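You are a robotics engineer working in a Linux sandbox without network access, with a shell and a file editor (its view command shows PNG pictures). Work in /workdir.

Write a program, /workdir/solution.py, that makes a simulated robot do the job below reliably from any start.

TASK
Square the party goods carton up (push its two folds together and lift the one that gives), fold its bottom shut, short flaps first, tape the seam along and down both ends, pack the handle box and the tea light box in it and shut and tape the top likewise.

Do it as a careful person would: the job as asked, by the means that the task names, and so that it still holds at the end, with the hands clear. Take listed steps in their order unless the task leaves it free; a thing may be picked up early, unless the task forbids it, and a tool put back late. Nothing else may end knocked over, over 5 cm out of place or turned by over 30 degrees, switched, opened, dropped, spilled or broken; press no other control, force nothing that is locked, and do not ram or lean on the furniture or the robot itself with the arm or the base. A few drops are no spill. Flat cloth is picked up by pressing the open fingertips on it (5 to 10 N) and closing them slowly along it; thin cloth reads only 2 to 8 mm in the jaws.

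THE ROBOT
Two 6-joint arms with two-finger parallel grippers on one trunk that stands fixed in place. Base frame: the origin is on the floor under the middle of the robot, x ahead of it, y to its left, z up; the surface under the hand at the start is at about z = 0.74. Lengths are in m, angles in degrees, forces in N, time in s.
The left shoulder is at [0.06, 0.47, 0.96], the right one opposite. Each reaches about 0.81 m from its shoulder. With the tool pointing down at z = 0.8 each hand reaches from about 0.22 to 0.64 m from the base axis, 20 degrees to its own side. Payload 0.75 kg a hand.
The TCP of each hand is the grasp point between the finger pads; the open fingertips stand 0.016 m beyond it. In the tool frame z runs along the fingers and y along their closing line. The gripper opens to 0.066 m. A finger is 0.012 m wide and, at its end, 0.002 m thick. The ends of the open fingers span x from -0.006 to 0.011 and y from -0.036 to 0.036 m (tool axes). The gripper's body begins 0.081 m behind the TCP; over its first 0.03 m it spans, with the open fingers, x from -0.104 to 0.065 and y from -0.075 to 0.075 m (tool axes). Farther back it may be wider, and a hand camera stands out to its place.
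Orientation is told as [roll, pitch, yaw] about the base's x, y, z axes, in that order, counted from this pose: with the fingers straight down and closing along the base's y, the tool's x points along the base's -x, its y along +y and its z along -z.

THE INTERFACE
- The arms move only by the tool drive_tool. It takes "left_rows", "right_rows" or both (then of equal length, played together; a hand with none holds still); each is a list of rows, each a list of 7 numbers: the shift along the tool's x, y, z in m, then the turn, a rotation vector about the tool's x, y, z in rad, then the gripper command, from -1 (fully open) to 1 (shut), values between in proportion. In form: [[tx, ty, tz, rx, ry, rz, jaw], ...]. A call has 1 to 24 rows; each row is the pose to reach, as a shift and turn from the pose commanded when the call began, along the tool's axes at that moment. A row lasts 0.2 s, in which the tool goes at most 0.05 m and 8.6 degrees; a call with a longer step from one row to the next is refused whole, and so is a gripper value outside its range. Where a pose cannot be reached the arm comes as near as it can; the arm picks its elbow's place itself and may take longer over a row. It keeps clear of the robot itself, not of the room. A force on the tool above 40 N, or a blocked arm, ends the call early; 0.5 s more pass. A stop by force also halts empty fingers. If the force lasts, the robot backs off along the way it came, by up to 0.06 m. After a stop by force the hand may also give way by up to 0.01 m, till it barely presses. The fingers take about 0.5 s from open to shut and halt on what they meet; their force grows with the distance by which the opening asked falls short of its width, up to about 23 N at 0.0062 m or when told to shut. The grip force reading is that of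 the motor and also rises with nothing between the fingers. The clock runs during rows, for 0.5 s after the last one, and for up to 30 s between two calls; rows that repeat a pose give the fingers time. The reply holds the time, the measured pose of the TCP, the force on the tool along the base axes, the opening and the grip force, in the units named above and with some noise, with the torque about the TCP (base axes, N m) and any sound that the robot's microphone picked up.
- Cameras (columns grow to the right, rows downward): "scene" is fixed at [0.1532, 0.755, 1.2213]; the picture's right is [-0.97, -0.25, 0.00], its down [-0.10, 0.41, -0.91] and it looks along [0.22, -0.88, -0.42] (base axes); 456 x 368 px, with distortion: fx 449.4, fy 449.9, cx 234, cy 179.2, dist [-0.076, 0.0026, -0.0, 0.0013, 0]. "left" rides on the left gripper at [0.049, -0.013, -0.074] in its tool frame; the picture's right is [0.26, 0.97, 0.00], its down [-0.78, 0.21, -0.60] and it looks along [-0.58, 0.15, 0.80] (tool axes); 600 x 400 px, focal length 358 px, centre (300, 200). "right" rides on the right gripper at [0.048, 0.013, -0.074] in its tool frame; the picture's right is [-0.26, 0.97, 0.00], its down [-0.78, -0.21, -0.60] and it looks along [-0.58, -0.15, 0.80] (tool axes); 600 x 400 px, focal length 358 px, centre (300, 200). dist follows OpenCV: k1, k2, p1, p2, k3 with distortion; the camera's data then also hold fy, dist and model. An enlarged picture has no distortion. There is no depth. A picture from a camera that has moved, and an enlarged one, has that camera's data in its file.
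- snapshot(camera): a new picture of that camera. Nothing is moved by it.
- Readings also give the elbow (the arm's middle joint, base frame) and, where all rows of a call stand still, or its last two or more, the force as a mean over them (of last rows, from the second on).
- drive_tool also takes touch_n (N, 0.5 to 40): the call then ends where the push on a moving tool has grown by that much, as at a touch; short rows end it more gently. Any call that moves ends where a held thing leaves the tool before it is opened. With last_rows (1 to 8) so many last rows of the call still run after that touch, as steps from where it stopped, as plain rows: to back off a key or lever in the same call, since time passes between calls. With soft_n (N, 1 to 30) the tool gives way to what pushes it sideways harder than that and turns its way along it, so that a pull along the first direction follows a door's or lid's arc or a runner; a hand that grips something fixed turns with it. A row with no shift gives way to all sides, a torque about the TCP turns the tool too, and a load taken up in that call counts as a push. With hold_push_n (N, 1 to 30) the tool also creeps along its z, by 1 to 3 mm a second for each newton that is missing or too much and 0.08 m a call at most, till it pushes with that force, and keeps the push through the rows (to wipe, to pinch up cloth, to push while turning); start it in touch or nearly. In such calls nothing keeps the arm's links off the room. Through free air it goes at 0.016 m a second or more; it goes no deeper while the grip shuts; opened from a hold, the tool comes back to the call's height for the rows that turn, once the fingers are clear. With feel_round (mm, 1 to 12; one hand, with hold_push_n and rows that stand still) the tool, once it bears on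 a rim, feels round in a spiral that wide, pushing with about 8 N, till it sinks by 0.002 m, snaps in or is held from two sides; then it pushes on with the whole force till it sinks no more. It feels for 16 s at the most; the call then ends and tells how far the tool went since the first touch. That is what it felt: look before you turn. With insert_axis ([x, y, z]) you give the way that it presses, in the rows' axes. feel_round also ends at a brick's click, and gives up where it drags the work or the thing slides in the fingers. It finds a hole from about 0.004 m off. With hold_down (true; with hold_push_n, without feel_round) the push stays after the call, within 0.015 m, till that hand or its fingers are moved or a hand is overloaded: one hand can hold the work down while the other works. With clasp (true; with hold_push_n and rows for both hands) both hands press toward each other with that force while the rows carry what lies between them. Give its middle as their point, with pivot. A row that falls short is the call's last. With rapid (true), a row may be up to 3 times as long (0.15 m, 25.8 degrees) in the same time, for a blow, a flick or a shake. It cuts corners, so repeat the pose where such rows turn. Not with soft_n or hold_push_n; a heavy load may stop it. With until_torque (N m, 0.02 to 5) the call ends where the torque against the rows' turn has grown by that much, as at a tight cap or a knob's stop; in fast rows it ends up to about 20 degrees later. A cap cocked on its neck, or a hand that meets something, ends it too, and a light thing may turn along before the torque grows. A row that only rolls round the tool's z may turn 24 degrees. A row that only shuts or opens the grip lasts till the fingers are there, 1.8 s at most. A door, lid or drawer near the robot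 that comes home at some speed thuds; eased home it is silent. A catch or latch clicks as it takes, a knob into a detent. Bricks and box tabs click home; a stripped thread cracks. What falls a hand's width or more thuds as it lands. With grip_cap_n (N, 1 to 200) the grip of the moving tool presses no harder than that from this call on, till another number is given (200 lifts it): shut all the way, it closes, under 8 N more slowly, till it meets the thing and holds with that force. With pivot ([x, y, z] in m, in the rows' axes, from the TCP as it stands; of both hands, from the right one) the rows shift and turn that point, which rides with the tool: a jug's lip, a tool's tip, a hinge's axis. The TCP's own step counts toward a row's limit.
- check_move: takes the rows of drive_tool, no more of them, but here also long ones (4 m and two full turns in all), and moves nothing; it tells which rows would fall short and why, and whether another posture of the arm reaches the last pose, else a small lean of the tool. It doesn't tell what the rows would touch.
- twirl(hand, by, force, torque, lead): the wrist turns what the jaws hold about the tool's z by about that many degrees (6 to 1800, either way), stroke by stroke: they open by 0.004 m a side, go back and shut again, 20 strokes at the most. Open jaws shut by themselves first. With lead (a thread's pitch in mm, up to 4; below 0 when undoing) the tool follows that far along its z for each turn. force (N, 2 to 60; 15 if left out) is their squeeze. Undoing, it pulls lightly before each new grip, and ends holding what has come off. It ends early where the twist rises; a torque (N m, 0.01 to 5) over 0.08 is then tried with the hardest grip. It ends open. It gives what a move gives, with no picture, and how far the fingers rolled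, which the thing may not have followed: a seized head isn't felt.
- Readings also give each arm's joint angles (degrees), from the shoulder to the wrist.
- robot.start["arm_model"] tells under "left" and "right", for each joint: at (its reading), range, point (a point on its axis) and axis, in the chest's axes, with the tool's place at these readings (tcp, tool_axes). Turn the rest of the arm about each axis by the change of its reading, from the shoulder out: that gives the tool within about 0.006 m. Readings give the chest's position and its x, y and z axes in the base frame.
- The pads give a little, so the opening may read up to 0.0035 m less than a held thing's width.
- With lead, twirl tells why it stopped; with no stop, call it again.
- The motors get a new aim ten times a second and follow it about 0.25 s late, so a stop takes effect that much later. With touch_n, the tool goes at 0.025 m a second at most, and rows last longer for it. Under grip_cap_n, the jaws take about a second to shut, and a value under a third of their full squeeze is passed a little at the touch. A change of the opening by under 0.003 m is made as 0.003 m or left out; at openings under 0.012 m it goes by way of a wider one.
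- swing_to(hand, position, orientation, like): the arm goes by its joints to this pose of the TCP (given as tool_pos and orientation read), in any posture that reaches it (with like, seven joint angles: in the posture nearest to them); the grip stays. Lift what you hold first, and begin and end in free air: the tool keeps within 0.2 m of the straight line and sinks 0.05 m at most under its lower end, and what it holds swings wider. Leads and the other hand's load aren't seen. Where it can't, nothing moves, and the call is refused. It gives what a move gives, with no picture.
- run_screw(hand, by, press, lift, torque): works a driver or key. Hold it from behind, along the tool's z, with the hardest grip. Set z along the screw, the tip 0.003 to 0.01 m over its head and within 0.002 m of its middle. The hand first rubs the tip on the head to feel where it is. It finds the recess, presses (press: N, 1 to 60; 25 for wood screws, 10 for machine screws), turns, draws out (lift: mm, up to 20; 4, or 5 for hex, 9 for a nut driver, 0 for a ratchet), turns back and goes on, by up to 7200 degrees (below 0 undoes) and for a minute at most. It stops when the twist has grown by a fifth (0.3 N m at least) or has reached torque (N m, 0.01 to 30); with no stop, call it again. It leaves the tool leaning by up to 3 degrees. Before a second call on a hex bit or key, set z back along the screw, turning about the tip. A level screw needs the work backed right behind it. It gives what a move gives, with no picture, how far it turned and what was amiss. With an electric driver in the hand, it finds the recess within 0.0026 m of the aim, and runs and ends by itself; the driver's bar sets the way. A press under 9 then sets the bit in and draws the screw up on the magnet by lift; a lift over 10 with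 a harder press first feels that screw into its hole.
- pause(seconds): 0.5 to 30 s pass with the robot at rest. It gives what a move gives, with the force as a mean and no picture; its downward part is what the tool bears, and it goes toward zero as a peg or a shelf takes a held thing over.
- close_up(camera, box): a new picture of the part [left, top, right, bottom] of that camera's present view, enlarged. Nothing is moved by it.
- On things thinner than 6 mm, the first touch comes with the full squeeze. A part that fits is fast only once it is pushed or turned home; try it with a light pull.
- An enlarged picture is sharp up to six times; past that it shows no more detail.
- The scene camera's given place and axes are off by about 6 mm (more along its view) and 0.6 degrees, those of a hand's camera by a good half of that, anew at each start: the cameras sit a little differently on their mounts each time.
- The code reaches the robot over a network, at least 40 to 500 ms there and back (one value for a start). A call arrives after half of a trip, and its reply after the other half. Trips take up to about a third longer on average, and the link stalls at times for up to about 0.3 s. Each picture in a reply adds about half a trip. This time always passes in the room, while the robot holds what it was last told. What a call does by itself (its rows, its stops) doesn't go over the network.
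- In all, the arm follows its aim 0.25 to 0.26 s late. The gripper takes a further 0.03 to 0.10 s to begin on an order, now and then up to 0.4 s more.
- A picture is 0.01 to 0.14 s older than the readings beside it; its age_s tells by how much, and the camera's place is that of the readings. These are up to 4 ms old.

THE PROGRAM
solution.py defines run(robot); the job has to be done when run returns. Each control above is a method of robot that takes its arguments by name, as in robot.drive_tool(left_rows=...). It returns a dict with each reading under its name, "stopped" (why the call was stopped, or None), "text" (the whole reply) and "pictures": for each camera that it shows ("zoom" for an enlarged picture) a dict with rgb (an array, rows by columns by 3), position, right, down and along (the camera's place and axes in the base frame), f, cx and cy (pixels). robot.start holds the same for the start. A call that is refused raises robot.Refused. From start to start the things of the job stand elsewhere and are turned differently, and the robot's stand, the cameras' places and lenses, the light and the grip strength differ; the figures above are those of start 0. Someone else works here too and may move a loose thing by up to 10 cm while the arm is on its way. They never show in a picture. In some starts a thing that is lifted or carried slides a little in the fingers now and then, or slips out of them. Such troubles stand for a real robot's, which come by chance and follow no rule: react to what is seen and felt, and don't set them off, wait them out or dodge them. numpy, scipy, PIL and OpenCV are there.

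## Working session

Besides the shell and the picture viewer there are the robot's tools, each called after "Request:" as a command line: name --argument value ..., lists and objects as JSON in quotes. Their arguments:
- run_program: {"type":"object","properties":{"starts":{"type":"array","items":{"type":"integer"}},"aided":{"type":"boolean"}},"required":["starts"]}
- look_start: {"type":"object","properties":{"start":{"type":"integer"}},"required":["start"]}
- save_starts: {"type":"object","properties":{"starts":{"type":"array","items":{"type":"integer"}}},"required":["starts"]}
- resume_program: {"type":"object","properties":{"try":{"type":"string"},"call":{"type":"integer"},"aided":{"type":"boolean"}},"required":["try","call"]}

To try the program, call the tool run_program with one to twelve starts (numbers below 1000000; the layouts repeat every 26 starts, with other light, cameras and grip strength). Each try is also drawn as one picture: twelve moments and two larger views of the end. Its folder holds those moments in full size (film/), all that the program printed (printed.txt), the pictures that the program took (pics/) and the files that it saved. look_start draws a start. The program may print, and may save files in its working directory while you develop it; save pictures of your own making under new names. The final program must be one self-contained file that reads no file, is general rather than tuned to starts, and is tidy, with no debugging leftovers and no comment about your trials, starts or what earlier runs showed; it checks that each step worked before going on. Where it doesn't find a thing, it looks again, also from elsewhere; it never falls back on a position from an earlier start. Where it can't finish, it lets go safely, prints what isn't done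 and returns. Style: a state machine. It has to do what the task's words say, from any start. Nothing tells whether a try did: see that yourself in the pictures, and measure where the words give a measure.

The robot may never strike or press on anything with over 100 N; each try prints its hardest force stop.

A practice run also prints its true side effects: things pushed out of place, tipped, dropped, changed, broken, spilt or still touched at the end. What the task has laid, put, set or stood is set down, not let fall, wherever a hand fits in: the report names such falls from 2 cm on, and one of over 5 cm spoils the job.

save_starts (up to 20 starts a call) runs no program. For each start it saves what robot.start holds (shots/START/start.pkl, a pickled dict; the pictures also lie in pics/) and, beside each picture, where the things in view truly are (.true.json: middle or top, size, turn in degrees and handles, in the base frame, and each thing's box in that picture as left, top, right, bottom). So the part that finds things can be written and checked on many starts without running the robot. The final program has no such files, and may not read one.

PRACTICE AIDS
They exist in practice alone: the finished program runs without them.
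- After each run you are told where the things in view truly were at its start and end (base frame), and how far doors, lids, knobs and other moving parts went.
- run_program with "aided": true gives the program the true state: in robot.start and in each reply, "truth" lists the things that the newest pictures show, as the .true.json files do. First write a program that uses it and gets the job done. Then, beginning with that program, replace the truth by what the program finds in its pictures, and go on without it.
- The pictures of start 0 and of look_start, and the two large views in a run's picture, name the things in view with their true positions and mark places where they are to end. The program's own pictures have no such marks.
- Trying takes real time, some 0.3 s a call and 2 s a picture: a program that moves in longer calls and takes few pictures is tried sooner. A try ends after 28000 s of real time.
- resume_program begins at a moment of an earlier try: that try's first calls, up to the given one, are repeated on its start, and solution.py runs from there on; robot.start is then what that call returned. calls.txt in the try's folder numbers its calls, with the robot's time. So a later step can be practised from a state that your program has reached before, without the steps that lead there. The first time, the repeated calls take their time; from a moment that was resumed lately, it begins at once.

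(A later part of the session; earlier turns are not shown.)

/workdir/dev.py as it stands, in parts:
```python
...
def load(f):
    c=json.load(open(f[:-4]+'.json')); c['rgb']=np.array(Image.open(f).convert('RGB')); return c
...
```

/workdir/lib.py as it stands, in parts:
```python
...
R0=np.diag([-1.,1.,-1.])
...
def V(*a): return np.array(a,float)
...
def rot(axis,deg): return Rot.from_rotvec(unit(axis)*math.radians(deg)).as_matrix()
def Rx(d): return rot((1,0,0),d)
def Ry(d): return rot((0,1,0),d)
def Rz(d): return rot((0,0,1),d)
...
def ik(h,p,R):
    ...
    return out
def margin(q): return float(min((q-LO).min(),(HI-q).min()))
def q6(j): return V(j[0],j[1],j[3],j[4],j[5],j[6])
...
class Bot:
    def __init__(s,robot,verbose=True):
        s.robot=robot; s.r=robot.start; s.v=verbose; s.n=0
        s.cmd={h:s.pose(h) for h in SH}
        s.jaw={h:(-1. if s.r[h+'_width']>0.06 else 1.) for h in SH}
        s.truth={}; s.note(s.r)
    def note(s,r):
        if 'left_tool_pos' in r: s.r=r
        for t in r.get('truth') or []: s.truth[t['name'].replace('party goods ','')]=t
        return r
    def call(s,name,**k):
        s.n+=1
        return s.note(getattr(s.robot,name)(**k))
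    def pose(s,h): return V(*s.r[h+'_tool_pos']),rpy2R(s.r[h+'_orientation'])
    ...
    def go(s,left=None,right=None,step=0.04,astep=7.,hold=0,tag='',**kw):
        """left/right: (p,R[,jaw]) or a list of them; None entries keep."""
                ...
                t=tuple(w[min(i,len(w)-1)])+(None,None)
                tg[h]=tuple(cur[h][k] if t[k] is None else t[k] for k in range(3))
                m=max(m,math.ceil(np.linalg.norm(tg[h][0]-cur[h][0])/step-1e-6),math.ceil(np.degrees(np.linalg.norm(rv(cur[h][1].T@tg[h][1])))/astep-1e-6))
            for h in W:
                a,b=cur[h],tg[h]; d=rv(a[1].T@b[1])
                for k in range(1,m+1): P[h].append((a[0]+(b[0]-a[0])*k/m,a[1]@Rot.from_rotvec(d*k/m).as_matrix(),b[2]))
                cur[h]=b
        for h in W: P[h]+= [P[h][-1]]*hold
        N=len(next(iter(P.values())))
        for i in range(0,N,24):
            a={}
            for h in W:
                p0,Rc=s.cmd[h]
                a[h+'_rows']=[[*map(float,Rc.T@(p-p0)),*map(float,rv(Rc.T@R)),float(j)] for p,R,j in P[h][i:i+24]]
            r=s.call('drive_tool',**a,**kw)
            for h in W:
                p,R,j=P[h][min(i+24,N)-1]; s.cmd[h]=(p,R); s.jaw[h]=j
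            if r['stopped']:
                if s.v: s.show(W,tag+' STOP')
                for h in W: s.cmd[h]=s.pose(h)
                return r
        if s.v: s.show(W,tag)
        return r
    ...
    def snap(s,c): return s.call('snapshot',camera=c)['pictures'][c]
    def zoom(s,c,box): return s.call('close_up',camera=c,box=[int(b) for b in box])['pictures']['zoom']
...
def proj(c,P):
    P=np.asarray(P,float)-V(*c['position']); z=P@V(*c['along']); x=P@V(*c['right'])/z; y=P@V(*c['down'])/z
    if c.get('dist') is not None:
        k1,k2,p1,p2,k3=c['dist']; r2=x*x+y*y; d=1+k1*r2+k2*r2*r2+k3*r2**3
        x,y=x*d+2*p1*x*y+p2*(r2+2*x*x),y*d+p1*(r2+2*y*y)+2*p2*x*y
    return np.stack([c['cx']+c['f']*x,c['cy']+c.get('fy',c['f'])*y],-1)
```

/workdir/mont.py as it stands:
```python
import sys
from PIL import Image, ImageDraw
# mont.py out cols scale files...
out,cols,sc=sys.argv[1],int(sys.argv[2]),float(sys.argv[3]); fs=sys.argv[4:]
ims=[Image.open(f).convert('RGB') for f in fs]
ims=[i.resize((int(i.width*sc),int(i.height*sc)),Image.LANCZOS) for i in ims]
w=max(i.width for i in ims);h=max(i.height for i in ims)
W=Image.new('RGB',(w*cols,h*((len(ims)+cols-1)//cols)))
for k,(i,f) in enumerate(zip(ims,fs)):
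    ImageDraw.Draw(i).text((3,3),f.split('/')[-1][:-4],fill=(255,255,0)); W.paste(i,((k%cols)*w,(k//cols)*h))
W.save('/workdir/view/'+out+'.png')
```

View /workdir/view/a.png

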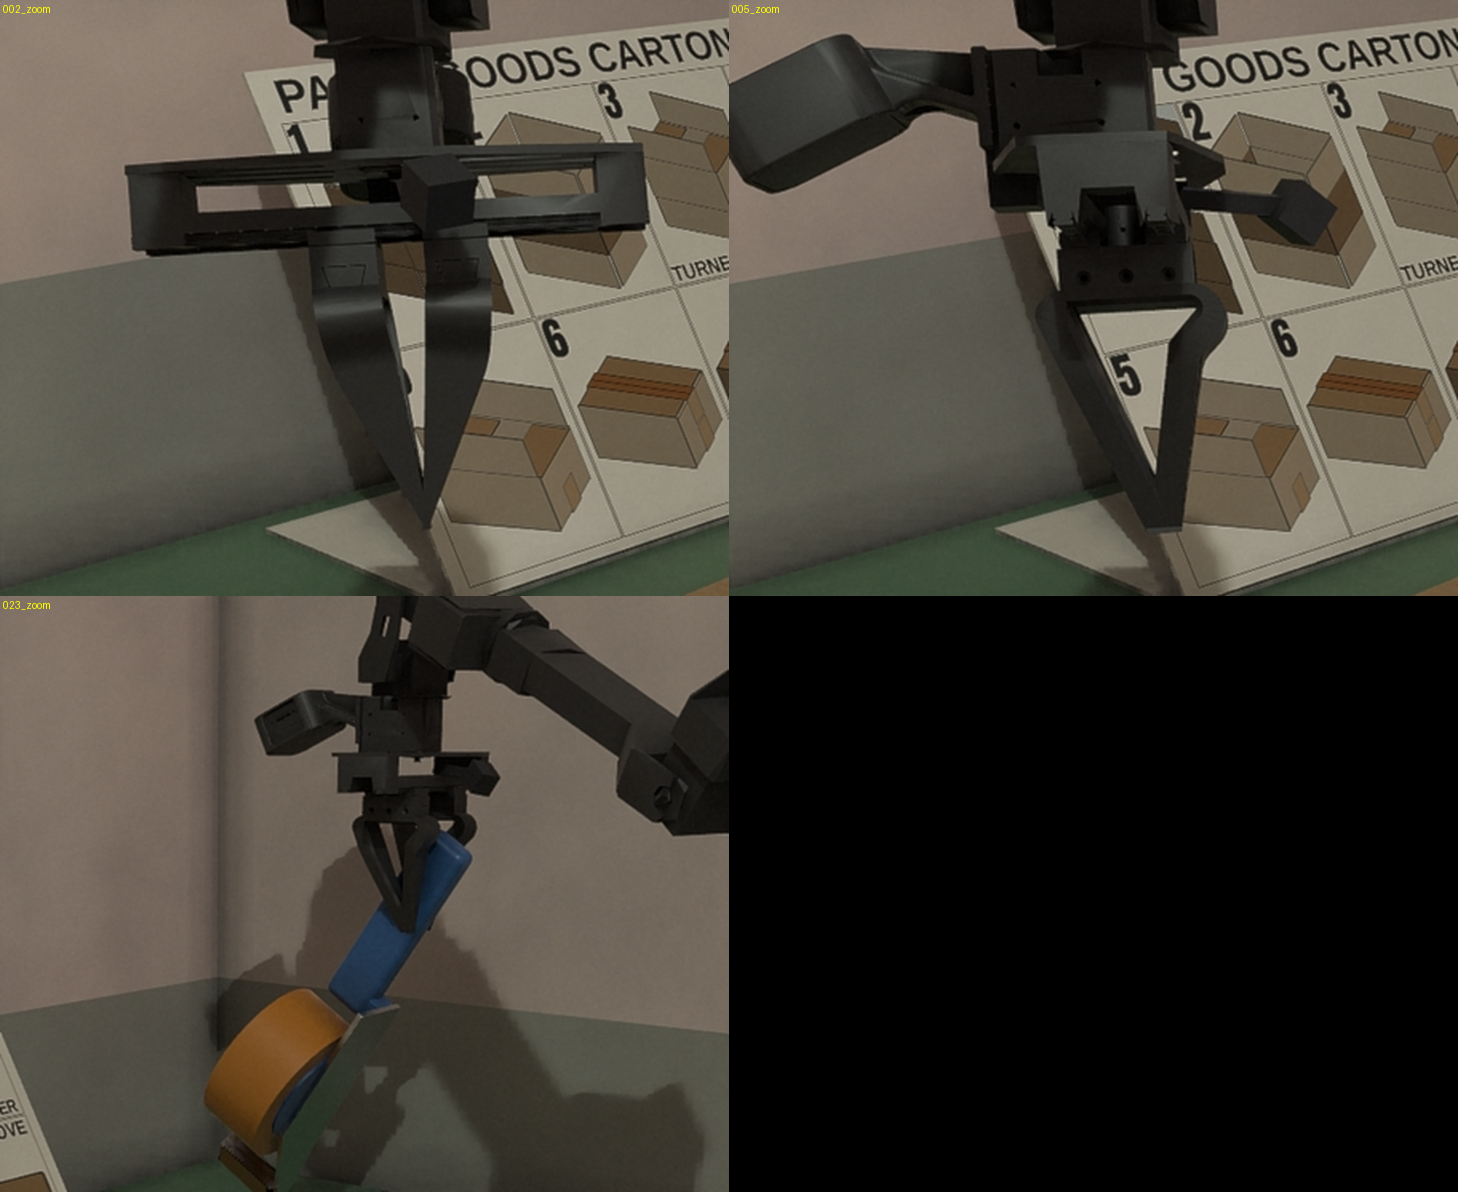

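```bash
cd /workdir; python3 - <<'E'
s=open('lib.py').read()
s=s.replace("""        N=len(next(iter(P.values())))
""","""        N=len(next(iter(P.values())))
        for h in W:
            q=s.q(h)
            for k,(p,R,j) in enumerate(P[h]):
                q2=near_ik(h,p,R,q)
                if q2 is None or margin(q2)<0: raise RuntimeError(f'unreachable {tag} {h} row {k} p={p} z={R[:,2]} q={q2}')
                if k and np.abs(q2-q).max()>40: print('   WARN jump',tag,h,k,q,q2)
                q=q2
""")
s=s.replace("def margin(q)","""def near_ik(h,p,R,q):
    S=ik(h,p,R)
    if not S: return None
    S=[a+360*np.round((q-a)/360) for a in S]
    return min(S,key=lambda a:np.abs(a-q).sum())
def margin(q)""")
s+='''
def zz(b,P,r,cam='scene'):
    s=b.cams[cam]; u=proj(s,P); k=r*s['f']/np.linalg.norm(P-V(*s['position'])); H,W=s['rgb'].shape[:2]
    return b.zoom(cam,np.clip([u[0]-k*W/H,u[1]-k,u[0]+k*W/H,u[1]+k],0,[W,H,W,H]))
def dump(b,f='state.pkl',**k):
    import pickle; pickle.dump(dict(cmd=b.cmd,jaw=b.jaw,n=b.n,truth=b.truth,cams=b.cams,**k),open(f,'wb'))
def restore(b,f):
    import pickle; d=pickle.load(open(f,'rb')); b.cmd=d['cmd']; b.jaw=d['jaw']; b.n=d['n']; b.truth={**d['truth'],**b.truth}; b.cams=d['cams']; return d
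'''
s=s.replace("s.truth={}; s.note(s.r)","s.truth={}; s.cams={}; s.note(s.r)")
s=s.replace("        return r\n    def call","        s.cams.update(r.get('pictures') or {})\n        return r\n    def call")
open('lib.py','w').write(s)
E
cat > solution.py <<'E'
import sys; sys.path.insert(0,'/workdir')
from lib import *
import os,time
def run(robot):
    b=Bot(robot)
    b.go(left=(V(0.3,0.45,1.05),R0),right=(V(0.35,-0.45,1.0),R0))
    b.snap('scene')
    g=b.truth['blue tape gun']; Rg=Rz(g['yaw']); hp=V(*g['handles'][0])
    p=hp+Rg@V(0.0,0,0); R=Rg@R0
    def tr(cam='right'):
        b.snap(cam); g=b.truth['blue tape gun']; P,Rt=b.pose('right')
        print('   gun',g['centre'],g['yaw'],g['tilt'],'in tool',Rt.T@(V(*g['centre'])-P),Rt.T@(V(*g['handles'][0])-P))
    b.go(right=(p+V(0,0,0.06),R),hold=1)
    b.go(right=(p+V(0,0,0.0),R),hold=1,step=0.015)
    b.go(right=(None,None,1.),hold=3)
    def lift(a,t):
        s,c=np.sin(np.radians(a)),np.cos(np.radians(a))
        return (p+Rg@V(0.247*(1-c)-0.029*s,0,0.247*s+0.029*(c-1)+0.012),Rg@Ry(-t)@R0)
    b.go(right=[lift(a,a*25/65) for a in range(5,66,5)],step=0.015); tr()
    b.go(right=(b.cmd['right'][0]+V(-0.05,0,0.08),Rg@R0),hold=2,step=0.02,astep=4)
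    tr(); zz(b,b.cmd['right'][0]-V(0,0,0.08),0.2)
    ro=V(0,-0.0335,0.235)
    def gp(P,al): R=Rx(al)@R0; return (P-R@ro,R)
    b.go(right=gp(V(0.42,-0.2,0.82),30),hold=2,step=0.02,astep=4)
    tr(); zz(b,V(0.42,-0.28,0.9),0.2)
    for z in (0.79,0.775,0.765,0.755,0.745):
        b.go(right=gp(V(0.42,-0.2,z),30),hold=2,step=0.005)
    tr(); zz(b,V(0.42,-0.28,0.85),0.15)
    for y in (-0.23,-0.26,-0.3,-0.34):
        b.go(right=gp(V(0.42,y,z),30),hold=2,step=0.005)
    tr(); zz(b,V(0.42,-0.28,0.85),0.15)
    dump(b)
E
```

```text
(no output)
```

Request:
run_program --starts '[10]' --aided true

```text
start 10: the program ran to its end; ended at 41 s after 27 calls; force stops 0; side effects: tape gun is still touched; picture: runs/008_start10/film.png
truly, at the start (base frame, m): party goods carton middle [0.489, -0.229, 0.742], turned -90.0 degrees; handle box middle [0.34, 0.103, 0.759], turned 109.0 degrees; party goods carton inside top [0.434, -0.229, 0.828], turned -90.0 degrees; tea light box middle [0.475, 0.004, 0.758], turned 88.0 degrees; party goods carton back bottom flap middle [0.385, -0.399, 0.752], turned to 0.0 degrees (shut 90.0, open 0.0); party goods carton right bottom flap middle [0.389, -0.434, 0.745], turned to -0.0 degrees (shut 90.0, open 0.0); party goods carton back wall middle [0.489, -0.399, 0.752], turned to 178.0 degrees (shut 90.0, open 0.0); party goods carton front bottom flap middle [0.385, -0.229, 0.742], turned to 0.0 degrees (shut 90.0, open 0.0); party goods carton left bottom flap middle [0.389, -0.194, 0.749], turned to 0.0 degrees (shut 90.0, open 0.0); party goods carton left wall middle [0.489, -0.194, 0.749], turned to 2.0 degrees (shut 90.0, open 0.0); party goods carton back top flap middle [0.592, -0.399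, 0.752], turned to 0.0 degrees (shut 90.0, open 0.0); party goods carton front top flap middle [0.593, -0.229, 0.742], turned to 0.0 degrees (shut 90.0, open 0.0); party goods carton left top flap middle [0.589, -0.194, 0.749], turned to 0.0 degrees (shut 90.0, open 0.0); blue tape gun middle [0.454, -0.651, 0.769], turned 10.0 degrees
truly, at the end (base frame, m): party goods carton middle [0.489, -0.229, 0.742], turned -90.0 degrees; handle box middle [0.34, 0.103, 0.759], turned 109.0 degrees; party goods carton inside top [0.434, -0.229, 0.828], turned -90.0 degrees; tea light box middle [0.475, 0.004, 0.758], turned 88.0 degrees; blue tape gun middle [0.469, -0.361, 0.902], turned 45.0 degrees; party goods carton back bottom flap middle [0.385, -0.399, 0.752], turned to 0.0 degrees (shut 90.0, open 0.0); party goods carton right bottom flap middle [0.389, -0.434, 0.745], turned to -0.0 degrees (shut 90.0, open 0.0); party goods carton back wall middle [0.489, -0.399, 0.752], turned to 178.0 degrees (shut 90.0, open 0.0); party goods carton back top flap middle [0.592, -0.399, 0.752], turned to 0.0 degrees (shut 90.0, open 0.0); party goods carton front bottom flap middle [0.385, -0.229, 0.742], turned to 0.0 degrees (shut 90.0, open 0.0); party goods carton left bottom flap middle [0.389, -0.194, 0.749], turned to 0.0 degrees (shut 90.0, open 0.0); party goods carton left wall middle [0.489, -0.194, 0.749], turned to 2.0 degrees (shut 90.0, open 0.0); party goods carton front top flap middle [0.593, -0.229, 0.742], turned to 0.0 degrees (shut 90.0, open 0.0); party goods carton left top flap middle [0.589, -0.194, 0.749], turned to 0.0 degrees (shut 90.0, open 0.0); carton leaflet middle [0.814, -0.285, 0.873], turned -90.0 degrees
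truly, parts that move: party goods carton back bottom flap turns from 90 (shut) to 0 (open) degrees: 0 at the start, 0 to 0 on the way, 0 at the end; party goods carton right bottom flap turns from 90 (shut) to 0 (open) degrees: -0 at the start, -0 to -0 on the way, -0 at the end; party goods carton back wall turns from 90 (shut) to 0 (open) degrees: 178 at the start, 178 to 178 on the way, 178 at the end; party goods carton front bottom flap turns from 90 (shut) to 0 (open) degrees: 0 at the start, 0 to 0 on the way, 0 at the end; party goods carton left bottom flap turns from 90 (shut) to 0 (open) degrees: 0 at the start, 0 to 0 on the way, 0 at the end; party goods carton left wall turns from 90 (shut) to 0 (open) degrees: 2 at the start, 2 to 2 on the way, 2 at the end; party goods carton back top flap turns from 90 (shut) to 0 (open) degrees: 0 at the start, 0 to 0 on the way, 0 at the end; party goods carton front top flap turns from 90 (shut) to 0 (open) degrees: 0 at the start, 0 to 0 on the way, 0 at the end
39 -46] 
[7]  t=15.3 r p=[ 0.4738 -0.6621  0.98  ] dp=[-5.8  1.7 -8.1] dr=[0.7 1.4 0.4] F=[-7.6  4.5 -5.6] T=[-0.27, 0.35, -0.04] w=0.0218 gf=32.7 q=[-32   9  97  19  58 -50] 
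   gun [0.542, -0.633, 0.905] 10.0 49 in tool [-0.036   0.0151  0.098 ] [-0.007  -0.0009  0.0096]
[9]  t=17.9 r p=[ 0.4278 -0.6634  1.063 ] dp=[-1.8  0.4 -5.1] dr=[ 0.9  0.6 -0.1] F=[-7.5  4.8 -8.1] T=[-0.15, -0.07, 0.02] w=0.0218 gf=33.2 q=[-28  12  74   1  95 -38] 
   gun [0.458, -0.639, 0.964] 12.0 73 in tool [-0.0346  0.0171  0.0991] [-0.0064  0.0001  0.01  ]
[12]  t=22.9 r p=[ 0.4194 -0.2916  1.0379] dp=[-0.6 -3.1 -2.4] dr=[-0.9  0.4 -0.1] F=[ 1.   0.4 -1.3] T=[-0.42, 0.32, 0.15] w=0.0218 gf=33.4 q=[13  3 96 29 77  7] 
   gun [0.453, -0.229, 0.961] 59.0 78 in tool [-0.034   0.0175  0.0975] [-0.0066  0.0007  0.0082]
[15]  t=25.4 r p=[ 0.4203 -0.2913  1.0096] dp=[ 0.3 -2.8 -0.7] dr=[-0.9  0.5 -0.6] F=[ 0.2 -0.6 -0.9] T=[-0.44, 0.31, 0.13] w=0.0218 gf=33.1 q=[ 13   4 100  30  72   5] 
[16]  t=27.0 r p=[ 0.4199 -0.2913  0.9945] dp=[-0.1 -2.8 -0.8] dr=[-0.8  0.4 -0.5] F=[-0.6 -0.4 -0.9] T=[-0.46, 0.32, 0.13] w=0.0218 gf=33.0 q=[ 13   4 102  30  70   3] 
[17]  t=28.4 r p=[ 0.4211 -0.2902  0.9859] dp=[ 1.1 -1.7  0.6] dr=[-0.6  0.1 -0.3] F=[ 0.5 -0.7  0.6] T=[-0.27, 0.24, 0.1] w=0.0218 gf=33.0 q=[ 13   5 103  31  68   2] 
[18]  t=29.8 r p=[ 0.4225 -0.2876  0.9825] dp=[2.5 0.9 7.2] dr=[ 0.4 -1.1  0.1] F=[0.3 0.1 7. ] T=[0.3, 0.03, 0.15] w=0.0218 gf=33.2 q=[ 13   5 104  32  66   0] 
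[19]  t=31.2 r p=[ 0.4227 -0.2859  0.975 ] dp=[2.7 2.6 9.7] dr=[ 0.7 -1.6  0.6] F=[-0.1  0.   9.2] T=[0.58, -0.19, 0.2] w=0.0218 gf=33.4 q=[ 13   6 105  33  65  -2] 
   gun [0.462, -0.219, 0.905] 56.0 74 in tool [-0.038   0.0209  0.0951] [-0.0062  0.001   0.0078]
[22]  t=33.7 r p=[ 0.4232 -0.3116  0.969 ] dp=[3.2 6.9 3.7] dr=[ 0.7 -1.3  1.3] F=[4.6 2.7 4.5] T=[0.69, -0.61, 0.0] w=0.022 gf=33.1 q=[  9   5 107  33  66  -6] 
[23]  t=36.0 r p=[ 0.4231 -0.3429  0.9674] dp=[3.1 5.6 2.1] dr=[ 0.7 -0.9  1.1] F=[5.8 2.4 2.5] T=[0.59, -0.58, -0.06] w=0.0222 gf=33.3 q=[  4   5 107  33  69 -10] 
[24]  t=38.6 r p=[ 0.4229 -0.3844  0.9664] dp=[2.9 4.1 1.1] dr=[ 0.6 -0.8  0.8] F=[5.4 0.9 1.8] T=[0.42, -0.56, -0.06] w=0.0222 gf=33.1 q=[ -2   5 108  32  72 -15] 
[25]  t=41.2 r p=[ 0.4187 -0.4247  0.9665] dp=[-1.3  3.8  1.2] dr=[ 0.5 -0.6  0.6] F=[-5.8  1.6 -0.7] T=[0.27, -0.44, -0.07] w=0.0222 gf=32.9 q=[ -9   5 108  31  75 -20] 
   gun [0.469, -0.361, 0.902] 45.0 66 in tool [-0.0503  0.0214  0.0881] [-0.0063  0.0012  0.0071]
```

```bash
cd /workdir; python3 mont.py a 2 1.4 $(ls runs/008_start10/pics/*zoom.png | head -4)
```

```text
(no output)
```

View /workdir/view/a.png

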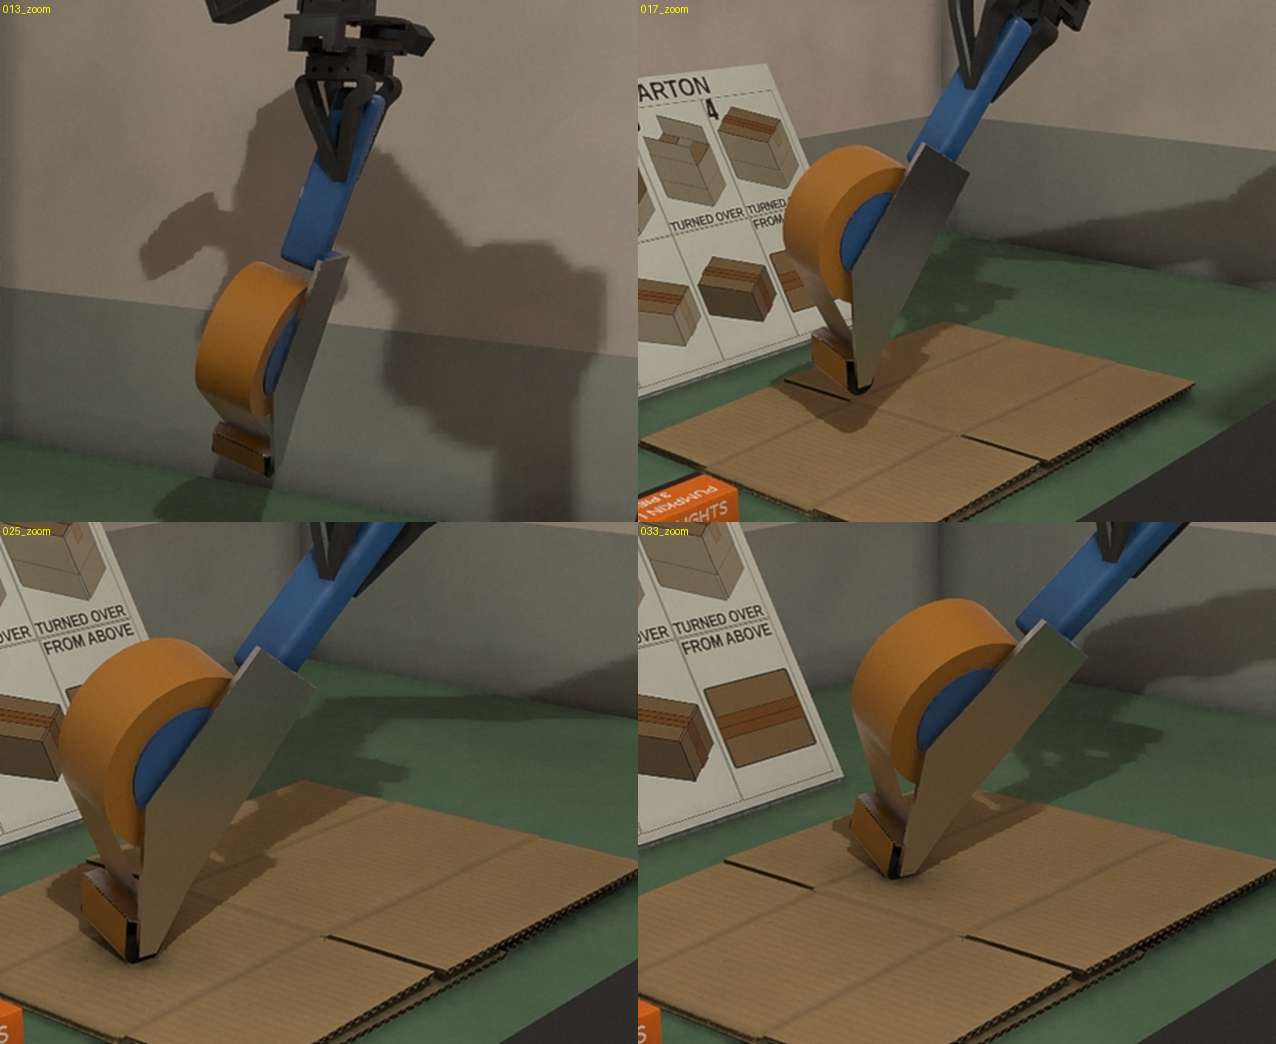

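```bash
cd /workdir; cat > solution.py <<'E'
import sys; sys.path.insert(0,'/workdir')
from lib import *
import os,time
def run(robot):
    b=Bot(robot)
    b.go(left=(V(0.3,0.45,1.05),R0),right=(V(0.35,-0.45,1.0),R0))
    b.snap('scene')
    g=b.truth['blue tape gun']; Rg=Rz(g['yaw']); hp=V(*g['handles'][0])
    p=hp+Rg@V(0.0,0,0); R=Rg@R0
    def tr(cam='right'):
        b.snap(cam); g=b.truth['blue tape gun']; P,Rt=b.pose('right')
        print('   gun',g['centre'],g['yaw'],g['tilt'],'in tool',Rt.T@(V(*g['centre'])-P),Rt.T@(V(*g['handles'][0])-P))
    b.go(right=(p+V(0,0,0.06),R),hold=1)
    b.go(right=(p+V(0,0,-0.005),R),hold=1,step=0.015)
    b.go(right=(None,None,1.),hold=6,grip_cap_n=13)
    def lift(a,t):
        s,c=np.sin(np.radians(a)),np.cos(np.radians(a))
        return (p+Rg@V(0.247*(1-c)-0.029*s,0,0.247*s+0.029*(c-1)+0.008),Rg@Ry(-t)@R0)
    b.go(right=[lift(a,a*35/55) for a in range(5,56,5)],step=0.015); tr()
    b.go(right=(None,None,1.),hold=3,grip_cap_n=200)
    b.go(right=(b.cmd['right'][0]+V(0,0,0.1),Rg@R0),hold=2,step=0.02,astep=4)
    tr(); zz(b,b.cmd['right'][0]-V(0,0,0.08),0.2)
    ro=V(0,-0.0335,0.24)
    def gp(P,al): R=Rx(al)@R0; return (P-R@ro,R)
    b.go(right=gp(V(0.42,-0.2,0.82),30),hold=2,step=0.02,astep=4)
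    tr(); zz(b,V(0.42,-0.28,0.9),0.2)
    for z in (0.79,0.775,0.765,0.755):
        b.go(right=gp(V(0.42,-0.2,z),30),hold=2,step=0.005)
    tr(); zz(b,V(0.42,-0.28,0.85),0.15)
    for y in (-0.23,-0.26,-0.3,-0.34):
        b.go(right=gp(V(0.42,y,z),30),hold=2,step=0.005)
    tr(); zz(b,V(0.42,-0.28,0.85),0.15)
    dump(b)
E
```

```text
(no output)
```

Request:
run_program --starts '[10]' --aided true

```text
start 10: the program ran to its end; ended at 43 s after 26 calls; force stops 0; side effects: tape gun is still touched; picture: runs/009_start10/film.png
truly, at the start (base frame, m): party goods carton middle [0.489, -0.229, 0.742], turned -90.0 degrees; handle box middle [0.34, 0.103, 0.759], turned 109.0 degrees; party goods carton inside top [0.434, -0.229, 0.828], turned -90.0 degrees; tea light box middle [0.475, 0.004, 0.758], turned 88.0 degrees; party goods carton back bottom flap middle [0.385, -0.399, 0.752], turned to 0.0 degrees (shut 90.0, open 0.0); party goods carton right bottom flap middle [0.389, -0.434, 0.745], turned to -0.0 degrees (shut 90.0, open 0.0); party goods carton back wall middle [0.489, -0.399, 0.752], turned to 178.0 degrees (shut 90.0, open 0.0); party goods carton front bottom flap middle [0.385, -0.229, 0.742], turned to 0.0 degrees (shut 90.0, open 0.0); party goods carton left bottom flap middle [0.389, -0.194, 0.749], turned to 0.0 degrees (shut 90.0, open 0.0); party goods carton left wall middle [0.489, -0.194, 0.749], turned to 2.0 degrees (shut 90.0, open 0.0); party goods carton back top flap middle [0.592, -0.399, 0.752], turned to 0.0 degrees (shut 90.0, open 0.0); party goods carton front top flap middle [0.593, -0.229, 0.742], turned to 0.0 degrees (shut 90.0, open 0.0); party goods carton left top flap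 middle [0.589, -0.194, 0.749], turned to 0.0 degrees (shut 90.0, open 0.0); blue tape gun middle [0.454, -0.651, 0.769], turned 10.0 degrees
truly, at the end (base frame, m): party goods carton middle [0.489, -0.229, 0.742], turned -90.0 degrees; handle box middle [0.34, 0.103, 0.759], turned 109.0 degrees; party goods carton inside top [0.434, -0.229, 0.828], turned -90.0 degrees; tea light box middle [0.475, 0.004, 0.758], turned 88.0 degrees; blue tape gun middle [0.431, -0.353, 0.91], turned 92.0 degrees; party goods carton back bottom flap middle [0.385, -0.399, 0.752], turned to 0.0 degrees (shut 90.0, open 0.0); party goods carton right bottom flap middle [0.389, -0.434, 0.745], turned to -0.0 degrees (shut 90.0, open 0.0); party goods carton back wall middle [0.489, -0.399, 0.752], turned to 178.0 degrees (shut 90.0, open 0.0); party goods carton back top flap middle [0.592, -0.399, 0.752], turned to 0.0 degrees (shut 90.0, open 0.0); party goods carton front bottom flap middle [0.385, -0.229, 0.742], turned to 0.0 degrees (shut 90.0, open 0.0); party goods carton left bottom flap middle [0.389, -0.194, 0.749], turned to 0.0 degrees (shut 90.0, open 0.0); party goods carton left wall middle [0.489, -0.194, 0.749], turned to 2.0 degrees (shut 90.0, open 0.0); party goods carton front top flap middle [0.593, -0.229, 0.742], turned to -0.0 degrees (shut 90.0, open 0.0); party goods carton left top flap middle [0.589, -0.194, 0.749], turned to 0.0 degrees (shut 90.0, open 0.0); carton leaflet middle [0.814, -0.285, 0.873], turned -90.0 degrees
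truly, parts that move: party goods carton back bottom flap turns from 90 (shut) to 0 (open) degrees: 0 at the start, 0 to 0 on the way, 0 at the end; party goods carton right bottom flap turns from 90 (shut) to 0 (open) degrees: -0 at the start, -0 to -0 on the way, -0 at the end; party goods carton back wall turns from 90 (shut) to 0 (open) degrees: 178 at the start, 178 to 178 on the way, 178 at the end; party goods carton front bottom flap turns from 90 (shut) to 0 (open) degrees: 0 at the start, 0 to 0 on the way, 0 at the end; party goods carton left bottom flap turns from 90 (shut) to 0 (open) degrees: 0 at the start, 0 to 0 on the way, 0 at the end; party goods carton left wall turns from 90 (shut) to 0 (open) degrees: 2 at the start, 2 to 2 on the way, 2 at the end; party goods carton back top flap turns from 90 (shut) to 0 (open) degrees: 0 at the start, 0 to 0 on the way, 0 at the end; party goods carton front top flap turns from 90 (shut) to 0 (open) degrees: 0 at the start, 0 to 0 on the way, -0 at the end
6] 
[6]  t=16.6 r p=[ 0.4423 -0.6673  0.9558] dp=[ -3.    2.5 -11.2] dr=[1.1 1.4 0.5] F=[-0.2 -0.6 -3.4] T=[-0.07, 0.28, 0.11] w=0.022 gf=13.1 q=[-39   4 112  36  47 -70] 
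   gun [0.508, -0.638, 0.879] 12.0 55 in tool [-0.0152  0.0151  0.103 ] [-0.0126 -0.0016  0.0094]
[8]  t=18.2 r p=[ 0.4428 -0.6672  0.9563] dp=[ -2.5   2.6 -10.7] dr=[1.  1.2 0.5] F=[ 1.2 -0.5 -6.8] T=[-0.12, 0.25, -0.01] w=0.0218 gf=32.3 q=[-39   4 112  36  47 -71] 
[9]  t=20.9 r p=[ 0.4439 -0.6702  1.0614] dp=[-1.4 -0.4 -5.6] dr=[ 1.1  0.3 -0.1] F=[-8.8  5.3 -8.6] T=[-0.12, -0.23, 0.01] w=0.0218 gf=32.7 q=[-28  15  69   1  96 -38] 
   gun [0.45, -0.649, 0.958] 145.0 92 in tool [-0.0098  0.0178  0.1037] [-0.0113  0.0001  0.0104]
[12]  t=26.2 r p=[ 0.4206 -0.2938  1.0389] dp=[ 0.6 -2.8 -5.7] dr=[-1.   0.9  0.2] F=[ 4.2 -0.7 -1.9] T=[-0.44, 0.21, 0.13] w=0.0218 gf=32.1 q=[12  3 95 29 78  7] 
   gun [0.428, -0.228, 0.959] 96.0 94 in tool [-0.0089  0.0189  0.1017] [-0.0115  0.0004  0.0091]
[15]  t=28.7 r p=[ 0.4205 -0.2939  1.0134] dp=[ 0.5 -2.9 -1.2] dr=[-0.8  0.3 -0.1] F=[ 0.7 -0.3 -1.2] T=[-0.45, 0.11, 0.11] w=0.0218 gf=32.4 q=[ 12   3 100  30  73   4] 
[16]  t=30.3 r p=[ 0.4198 -0.294   0.9987] dp=[-0.2 -3.  -0.9] dr=[-0.8  0.3  0. ] F=[-0.7 -0.5 -1.3] T=[-0.48, 0.17, 0.13] w=0.0218 gf=32.3 q=[ 12   4 102  30  71   3] 
[17]  t=31.7 r p=[ 0.4208 -0.2927  0.9901] dp=[ 0.8 -1.7  0.5] dr=[-0.5  0.1  0. ] F=[ 0.4 -0.6  1.3] T=[-0.29, 0.19, 0.1] w=0.0218 gf=32.4 q=[ 12   5 103  31  69   2] 
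[18]  t=33.1 r p=[ 0.4221 -0.2898  0.9874] dp=[2.1 1.2 7.8] dr=[ 0.6 -0.7  0. ] F=[ 1.9 -0.3  7.6] T=[0.32, 0.14, 0.12] w=0.0218 gf=32.5 q=[ 12   5 104  32  67   0] 
   gun [0.432, -0.221, 0.909] 93.0 93 in tool [-0.0089  0.0193  0.1026] [-0.0118  0.0003  0.0089]
[21]  t=35.6 r p=[ 0.4226 -0.3146  0.9827] dp=[2.6 6.4 3.1] dr=[ 0.9 -0.4  0.3] F=[6.7 1.7 3.7] T=[0.74, -0.3, -0.12] w=0.0218 gf=33.1 q=[  8   5 105  33  69  -4] 
[22]  t=37.8 r p=[ 0.4232 -0.3444  0.9825] dp=[3.2 6.6 2.9] dr=[ 1.1 -0.2  0.2] F=[5.  2.1 3.6] T=[0.8, -0.3, -0.15] w=0.022 gf=33.1 q=[  4   4 106  33  71  -8] 
[23]  t=40.4 r p=[ 0.4222 -0.3838  0.9827] dp=[2.2 7.2 3.1] dr=[ 1.4 -0.3  0.3] F=[3.5 2.1 3.9] T=[0.87, -0.31, -0.14] w=0.022 gf=33.3 q=[ -3   4 106  33  74 -13] 
[24]  t=43.0 r p=[ 0.4198 -0.4258  0.9833] dp=[-0.2  5.2  3.7] dr=[ 1.1 -0.4  0.2] F=[-4.3  2.1  2.2] T=[0.66, -0.22, -0.09] w=0.022 gf=33.0 q=[ -9   4 105  32  78 -18] 
   gun [0.431, -0.353, 0.91] 92.0 92 in tool [-0.0109  0.0244  0.1004] [-0.0122  0.0008  0.0079]
```

```bash
cd /workdir; python3 mont.py a 2 1.2 $(ls runs/009_start10/pics/*zoom.png | tail -2) $(ls runs/009_start10/pics/*right.png | tail -2)
```

```text
(no output)
```

View /workdir/view/a.png

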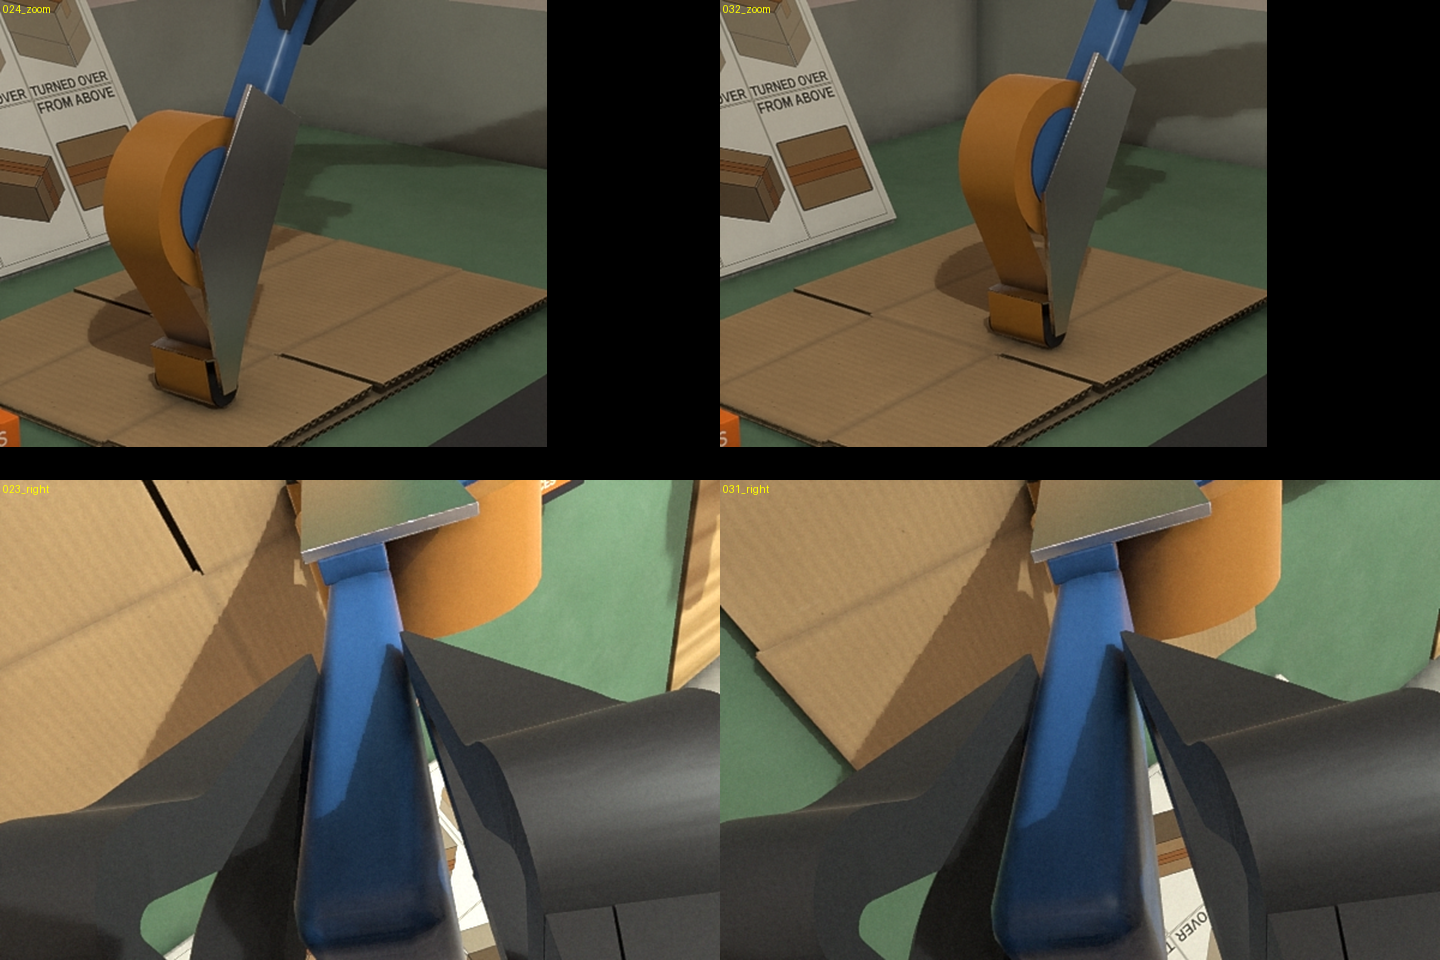

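```bash
cd /workdir; cat > solution.py <<'E'
import sys; sys.path.insert(0,'/workdir')
from lib import *
import os,time
def run(robot):
    b=Bot(robot); restore(b,'/workdir/runs/009_start10/state.pkl')
    def tr(cam='right'):
        b.snap(cam); g=b.truth['blue tape gun']; P,Rt=b.pose('right')
        print('   gun',g['centre'],g['yaw'],g['tilt'],'in tool',Rt.T@(V(*g['centre'])-P),Rt.T@(V(*g['handles'][0])-P))
    ro=V(-0.008,-0.0335,0.24)
    def gp(P,al): R=Rx(al)@R0; return (P-R@ro,R)
    b.go(right=gp(V(0.42,-0.34,0.80),30),step=0.01)
    b.go(right=gp(V(0.49,-0.17,0.80),10),hold=2,step=0.02,astep=4)
    for z in (0.765,0.745,0.73):
        b.go(right=gp(V(0.49,-0.17,z),10),hold=2,step=0.005)
    b.call('pause',seconds=2)
    zz(b,V(0.49,-0.2,0.8),0.1)
    for y in (-0.2,-0.26):
        b.go(right=gp(V(0.49,y,z),10),hold=2,step=0.005)
    zz(b,V(0.49,-0.2,0.8),0.1)
    b.go(right=gp(V(0.49,y,0.82),10),hold=2,step=0.01)
    zz(b,V(0.49,-0.2,0.8),0.1)
    b.go(right=gp(V(0.49,-0.3,0.80),60),hold=2,step=0.02,astep=4)
    for z in (0.765,0.745,0.73):
        b.go(right=gp(V(0.49,-0.3,z),60),hold=2,step=0.005)
    b.go(right=gp(V(0.49,-0.38,z),60),hold=2,step=0.005)
    zz(b,V(0.49,-0.35,0.8),0.13)
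    dump(b)
E
```

```text
(no output)
```

Request:
resume_program --try "009_start10" --call 26 --aided true

```text
start 10: the program ran to its end; ended at 80 s after 18 calls; force stops 0; side effects: tape gun is still touched; picture: runs/010_start10/film.png
truly, at the start (base frame, m): party goods carton middle [0.489, -0.229, 0.742], turned -90.0 degrees; handle box middle [0.34, 0.103, 0.759], turned 109.0 degrees; party goods carton inside top [0.434, -0.229, 0.828], turned -90.0 degrees; tea light box middle [0.475, 0.004, 0.758], turned 88.0 degrees; party goods carton back bottom flap middle [0.385, -0.399, 0.752], turned to 0.0 degrees (shut 90.0, open 0.0); party goods carton right bottom flap middle [0.389, -0.434, 0.745], turned to -0.0 degrees (shut 90.0, open 0.0); party goods carton back wall middle [0.489, -0.399, 0.752], turned to 178.0 degrees (shut 90.0, open 0.0); party goods carton front bottom flap middle [0.385, -0.229, 0.742], turned to 0.0 degrees (shut 90.0, open 0.0); party goods carton left bottom flap middle [0.389, -0.194, 0.749], turned to 0.0 degrees (shut 90.0, open 0.0); party goods carton left wall middle [0.489, -0.194, 0.749], turned to 2.0 degrees (shut 90.0, open 0.0); party goods carton back top flap middle [0.592, -0.399, 0.752], turned to 0.0 degrees (shut 90.0, open 0.0); party goods carton front top flap middle [0.593, -0.229, 0.742], turned to 0.0 degrees (shut 90.0, open 0.0); party goods carton left top flap middle [0.589, -0.194, 0.749], turned to 0.0 degrees (shut 90.0, open 0.0); blue tape gun middle [0.454, -0.651, 0.769], turned 10.0 degrees
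truly, at the end (base frame, m): party goods carton middle [0.489, -0.229, 0.742], turned -90.0 degrees; handle box middle [0.34, 0.103, 0.759], turned 109.0 degrees; party goods carton inside top [0.434, -0.229, 0.828], turned -90.0 degrees; tea light box middle [0.475, 0.004, 0.758], turned 88.0 degrees; blue tape gun middle [0.502, -0.462, 0.862], turned 87.0 degrees; party goods carton right wall middle [0.489, -0.434, 0.745], turned to 2.0 degrees (shut 90.0, open 0.0); party goods carton back wall middle [0.489, -0.399, 0.752], turned to 178.0 degrees (shut 90.0, open 0.0); party goods carton right bottom flap middle [0.389, -0.434, 0.745], turned to -0.0 degrees (shut 90.0, open 0.0); party goods carton back bottom flap middle [0.385, -0.399, 0.752], turned to 0.0 degrees (shut 90.0, open 0.0); party goods carton back top flap middle [0.593, -0.399, 0.752], turned to 0.0 degrees (shut 90.0, open 0.0); party goods carton front bottom flap middle [0.385, -0.229, 0.742], turned to 0.0 degrees (shut 90.0, open 0.0); party goods carton front top flap middle [0.593, -0.229, 0.742], turned to 0.1 degrees (shut 90.0, open 0.0); party goods carton left wall middle [0.489, -0.194, 0.749], turned to 2.0 degrees (shut 90.0, open 0.0); party goods carton left bottom flap middle [0.389, -0.194, 0.749], turned to 0.0 degrees (shut 90.0, open 0.0); party goods carton left top flap middle [0.589, -0.194, 0.749], turned to 0.0 degrees (shut 90.0, open 0.0); carton leaflet middle [0.814, -0.285, 0.873], turned -90.0 degrees
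truly, parts that move: party goods carton back bottom flap turns from 90 (shut) to 0 (open) degrees: 0 at the start, 0 to 0 on the way, 0 at the end; party goods carton right bottom flap turns from 90 (shut) to 0 (open) degrees: -0 at the start, -0 to -0 on the way, -0 at the end; party goods carton back wall turns from 90 (shut) to 0 (open) degrees: 178 at the start, 178 to 178 on the way, 178 at the end; party goods carton front bottom flap turns from 90 (shut) to 0 (open) degrees: 0 at the start, 0 to 0.1 on the way, 0 at the end; party goods carton left bottom flap turns from 90 (shut) to 0 (open) degrees: 0 at the start, 0 to 0 on the way, 0 at the end; party goods carton left wall turns from 90 (shut) to 0 (open) degrees: 2 at the start, 2 to 2 on the way, 2 at the end; party goods carton back top flap turns from 90 (shut) to 0 (open) degrees: 0 at the start, 0 to 0 on the way, 0 at the end; party goods carton front top flap turns from 90 (shut) to 0 (open) degrees: 0 at the start, 0 to 0.1 on the way, 0.1 at the end
[27]  t=44.8 r p=[ 0.411  -0.4313  1.0124] dp=[ -1.   -0.3 -12.2] dr=[0.1 1.9 0.1] F=[ 1.7 -0.4 -9.7] T=[-0.34, -0.14, -0.09] w=0.0218 gf=32.5 q=[-10   2 102  29  84 -14] 
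[28]  t=48.6 r p=[ 0.481  -0.1798  1.0364] dp=[-1.  -1.1 -5.8] dr=[-0.8  0.5  0.3] F=[-11.5  -7.4  -9.1] T=[0.0, -0.09, 0.01] w=0.0218 gf=32.2 q=[31 29 53  8 94 32] 
[29]  t=51.0 r p=[ 0.4837 -0.1774  1.0076] dp=[1.7 1.3 0.4] dr=[-0.3  0.1 -0.1] F=[8.5 4.  9.4] T=[-0.34, 0.22, 0.01] w=0.0218 gf=32.8 q=[31 29 59  8 87 31] 
[30]  t=52.8 r p=[ 0.4837 -0.1759  1.0059] dp=[ 1.7  2.8 18.7] dr=[ 1.3 -1.8  0.1] F=[ 2.6  3.  20.2] T=[-0.25, 0.25, 0.04] w=0.0218 gf=32.4 q=[31 27 63  9 83 31] 
[31]  t=54.4 r p=[ 0.4865 -0.1726  1.0043] dp=[ 4.5  6.1 32.1] dr=[ 2.7 -3.1 -0.3] F=[ 5.1  3.2 29.9] T=[0.05, 0.35, 0.03] w=0.0218 gf=32.8 q=[31 26 64  9 80 30] 
[34]  t=59.4 r p=[ 0.4861 -0.1999  0.999 ] dp=[ 4.1  8.8 26.8] dr=[ 2.8 -2.9 -0.1] F=[ 7.   4.1 24.6] T=[1.02, -0.12, 0.01] w=0.0229 gf=33.4 q=[28 23 70 10 78 27] 
[35]  t=62.8 r p=[ 0.4825 -0.2483  0.9986] dp=[ 0.5 20.4 26.4] dr=[ 3.5 -2.7  0.6] F=[ 6.4  5.6 23.2] T=[1.78, 0.12, 0.07] w=0.0233 gf=33.1 q=[23 18 78 12 76 20] 
[37]  t=65.7 r p=[ 0.4814 -0.27    1.0567] dp=[-0.6 -1.3 -5.5] dr=[-0.5  0.7  0. ] F=[-9.5 -3.1 -9. ] T=[-0.05, -0.11, -0.02] w=0.0218 gf=32.5 q=[22 20 64  9 93 22] 
[39]  t=69.4 r p=[ 0.4791 -0.4914  0.944 ] dp=[-2.9 -0.3 -5. ] dr=[-0.5  1.2  0. ] F=[-3.8  2.  -3.8] T=[-0.63, 0.12, 0.1] w=0.0218 gf=32.1 q=[-25  30  89  51  94 -36] 
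[40]  t=71.8 r p=[ 0.4823 -0.4909  0.9154] dp=[0.3 0.2 1.4] dr=[ 0.  -0.   0.1] F=[ 0.1 -1.2  1.8] T=[0.06, 0.1, 0.22] w=0.0218 gf=32.5 q=[-25  33  90  52  92 -40] 
[41]  t=73.6 r p=[ 0.4842 -0.4895  0.9007] dp=[2.2 1.6 6.7] dr=[ 1.  -1.   0.1] F=[-0.8 -0.5  5. ] T=[0.95, -0.05, 0.21] w=0.022 gf=32.9 q=[-25  35  90  53  91 -43] 
[42]  t=75.2 r p=[ 0.4853 -0.4896  0.8856] dp=[3.3 1.5 6.6] dr=[ 1.  -1.1  0. ] F=[ 0.7 -1.4  5.6] T=[1.08, -0.03, 0.16] w=0.0227 gf=33.0 q=[-25  37  91  53  89 -45] 
[43]  t=79.4 r p=[ 0.4846 -0.5643  0.8826] dp=[2.6 6.8 3.6] dr=[ 1.6 -0.9  0.2] F=[-6.6  5.2  4.7] T=[1.06, -0.26, -0.13] w=0.0229 gf=33.2 q=[-32  43  79  49  98 -45]
```

```bash
cd /workdir; python3 mont.py a 2 1.2 $(ls runs/010_start10/pics/*zoom.png | tail -4)
```

```text
(no output)
```

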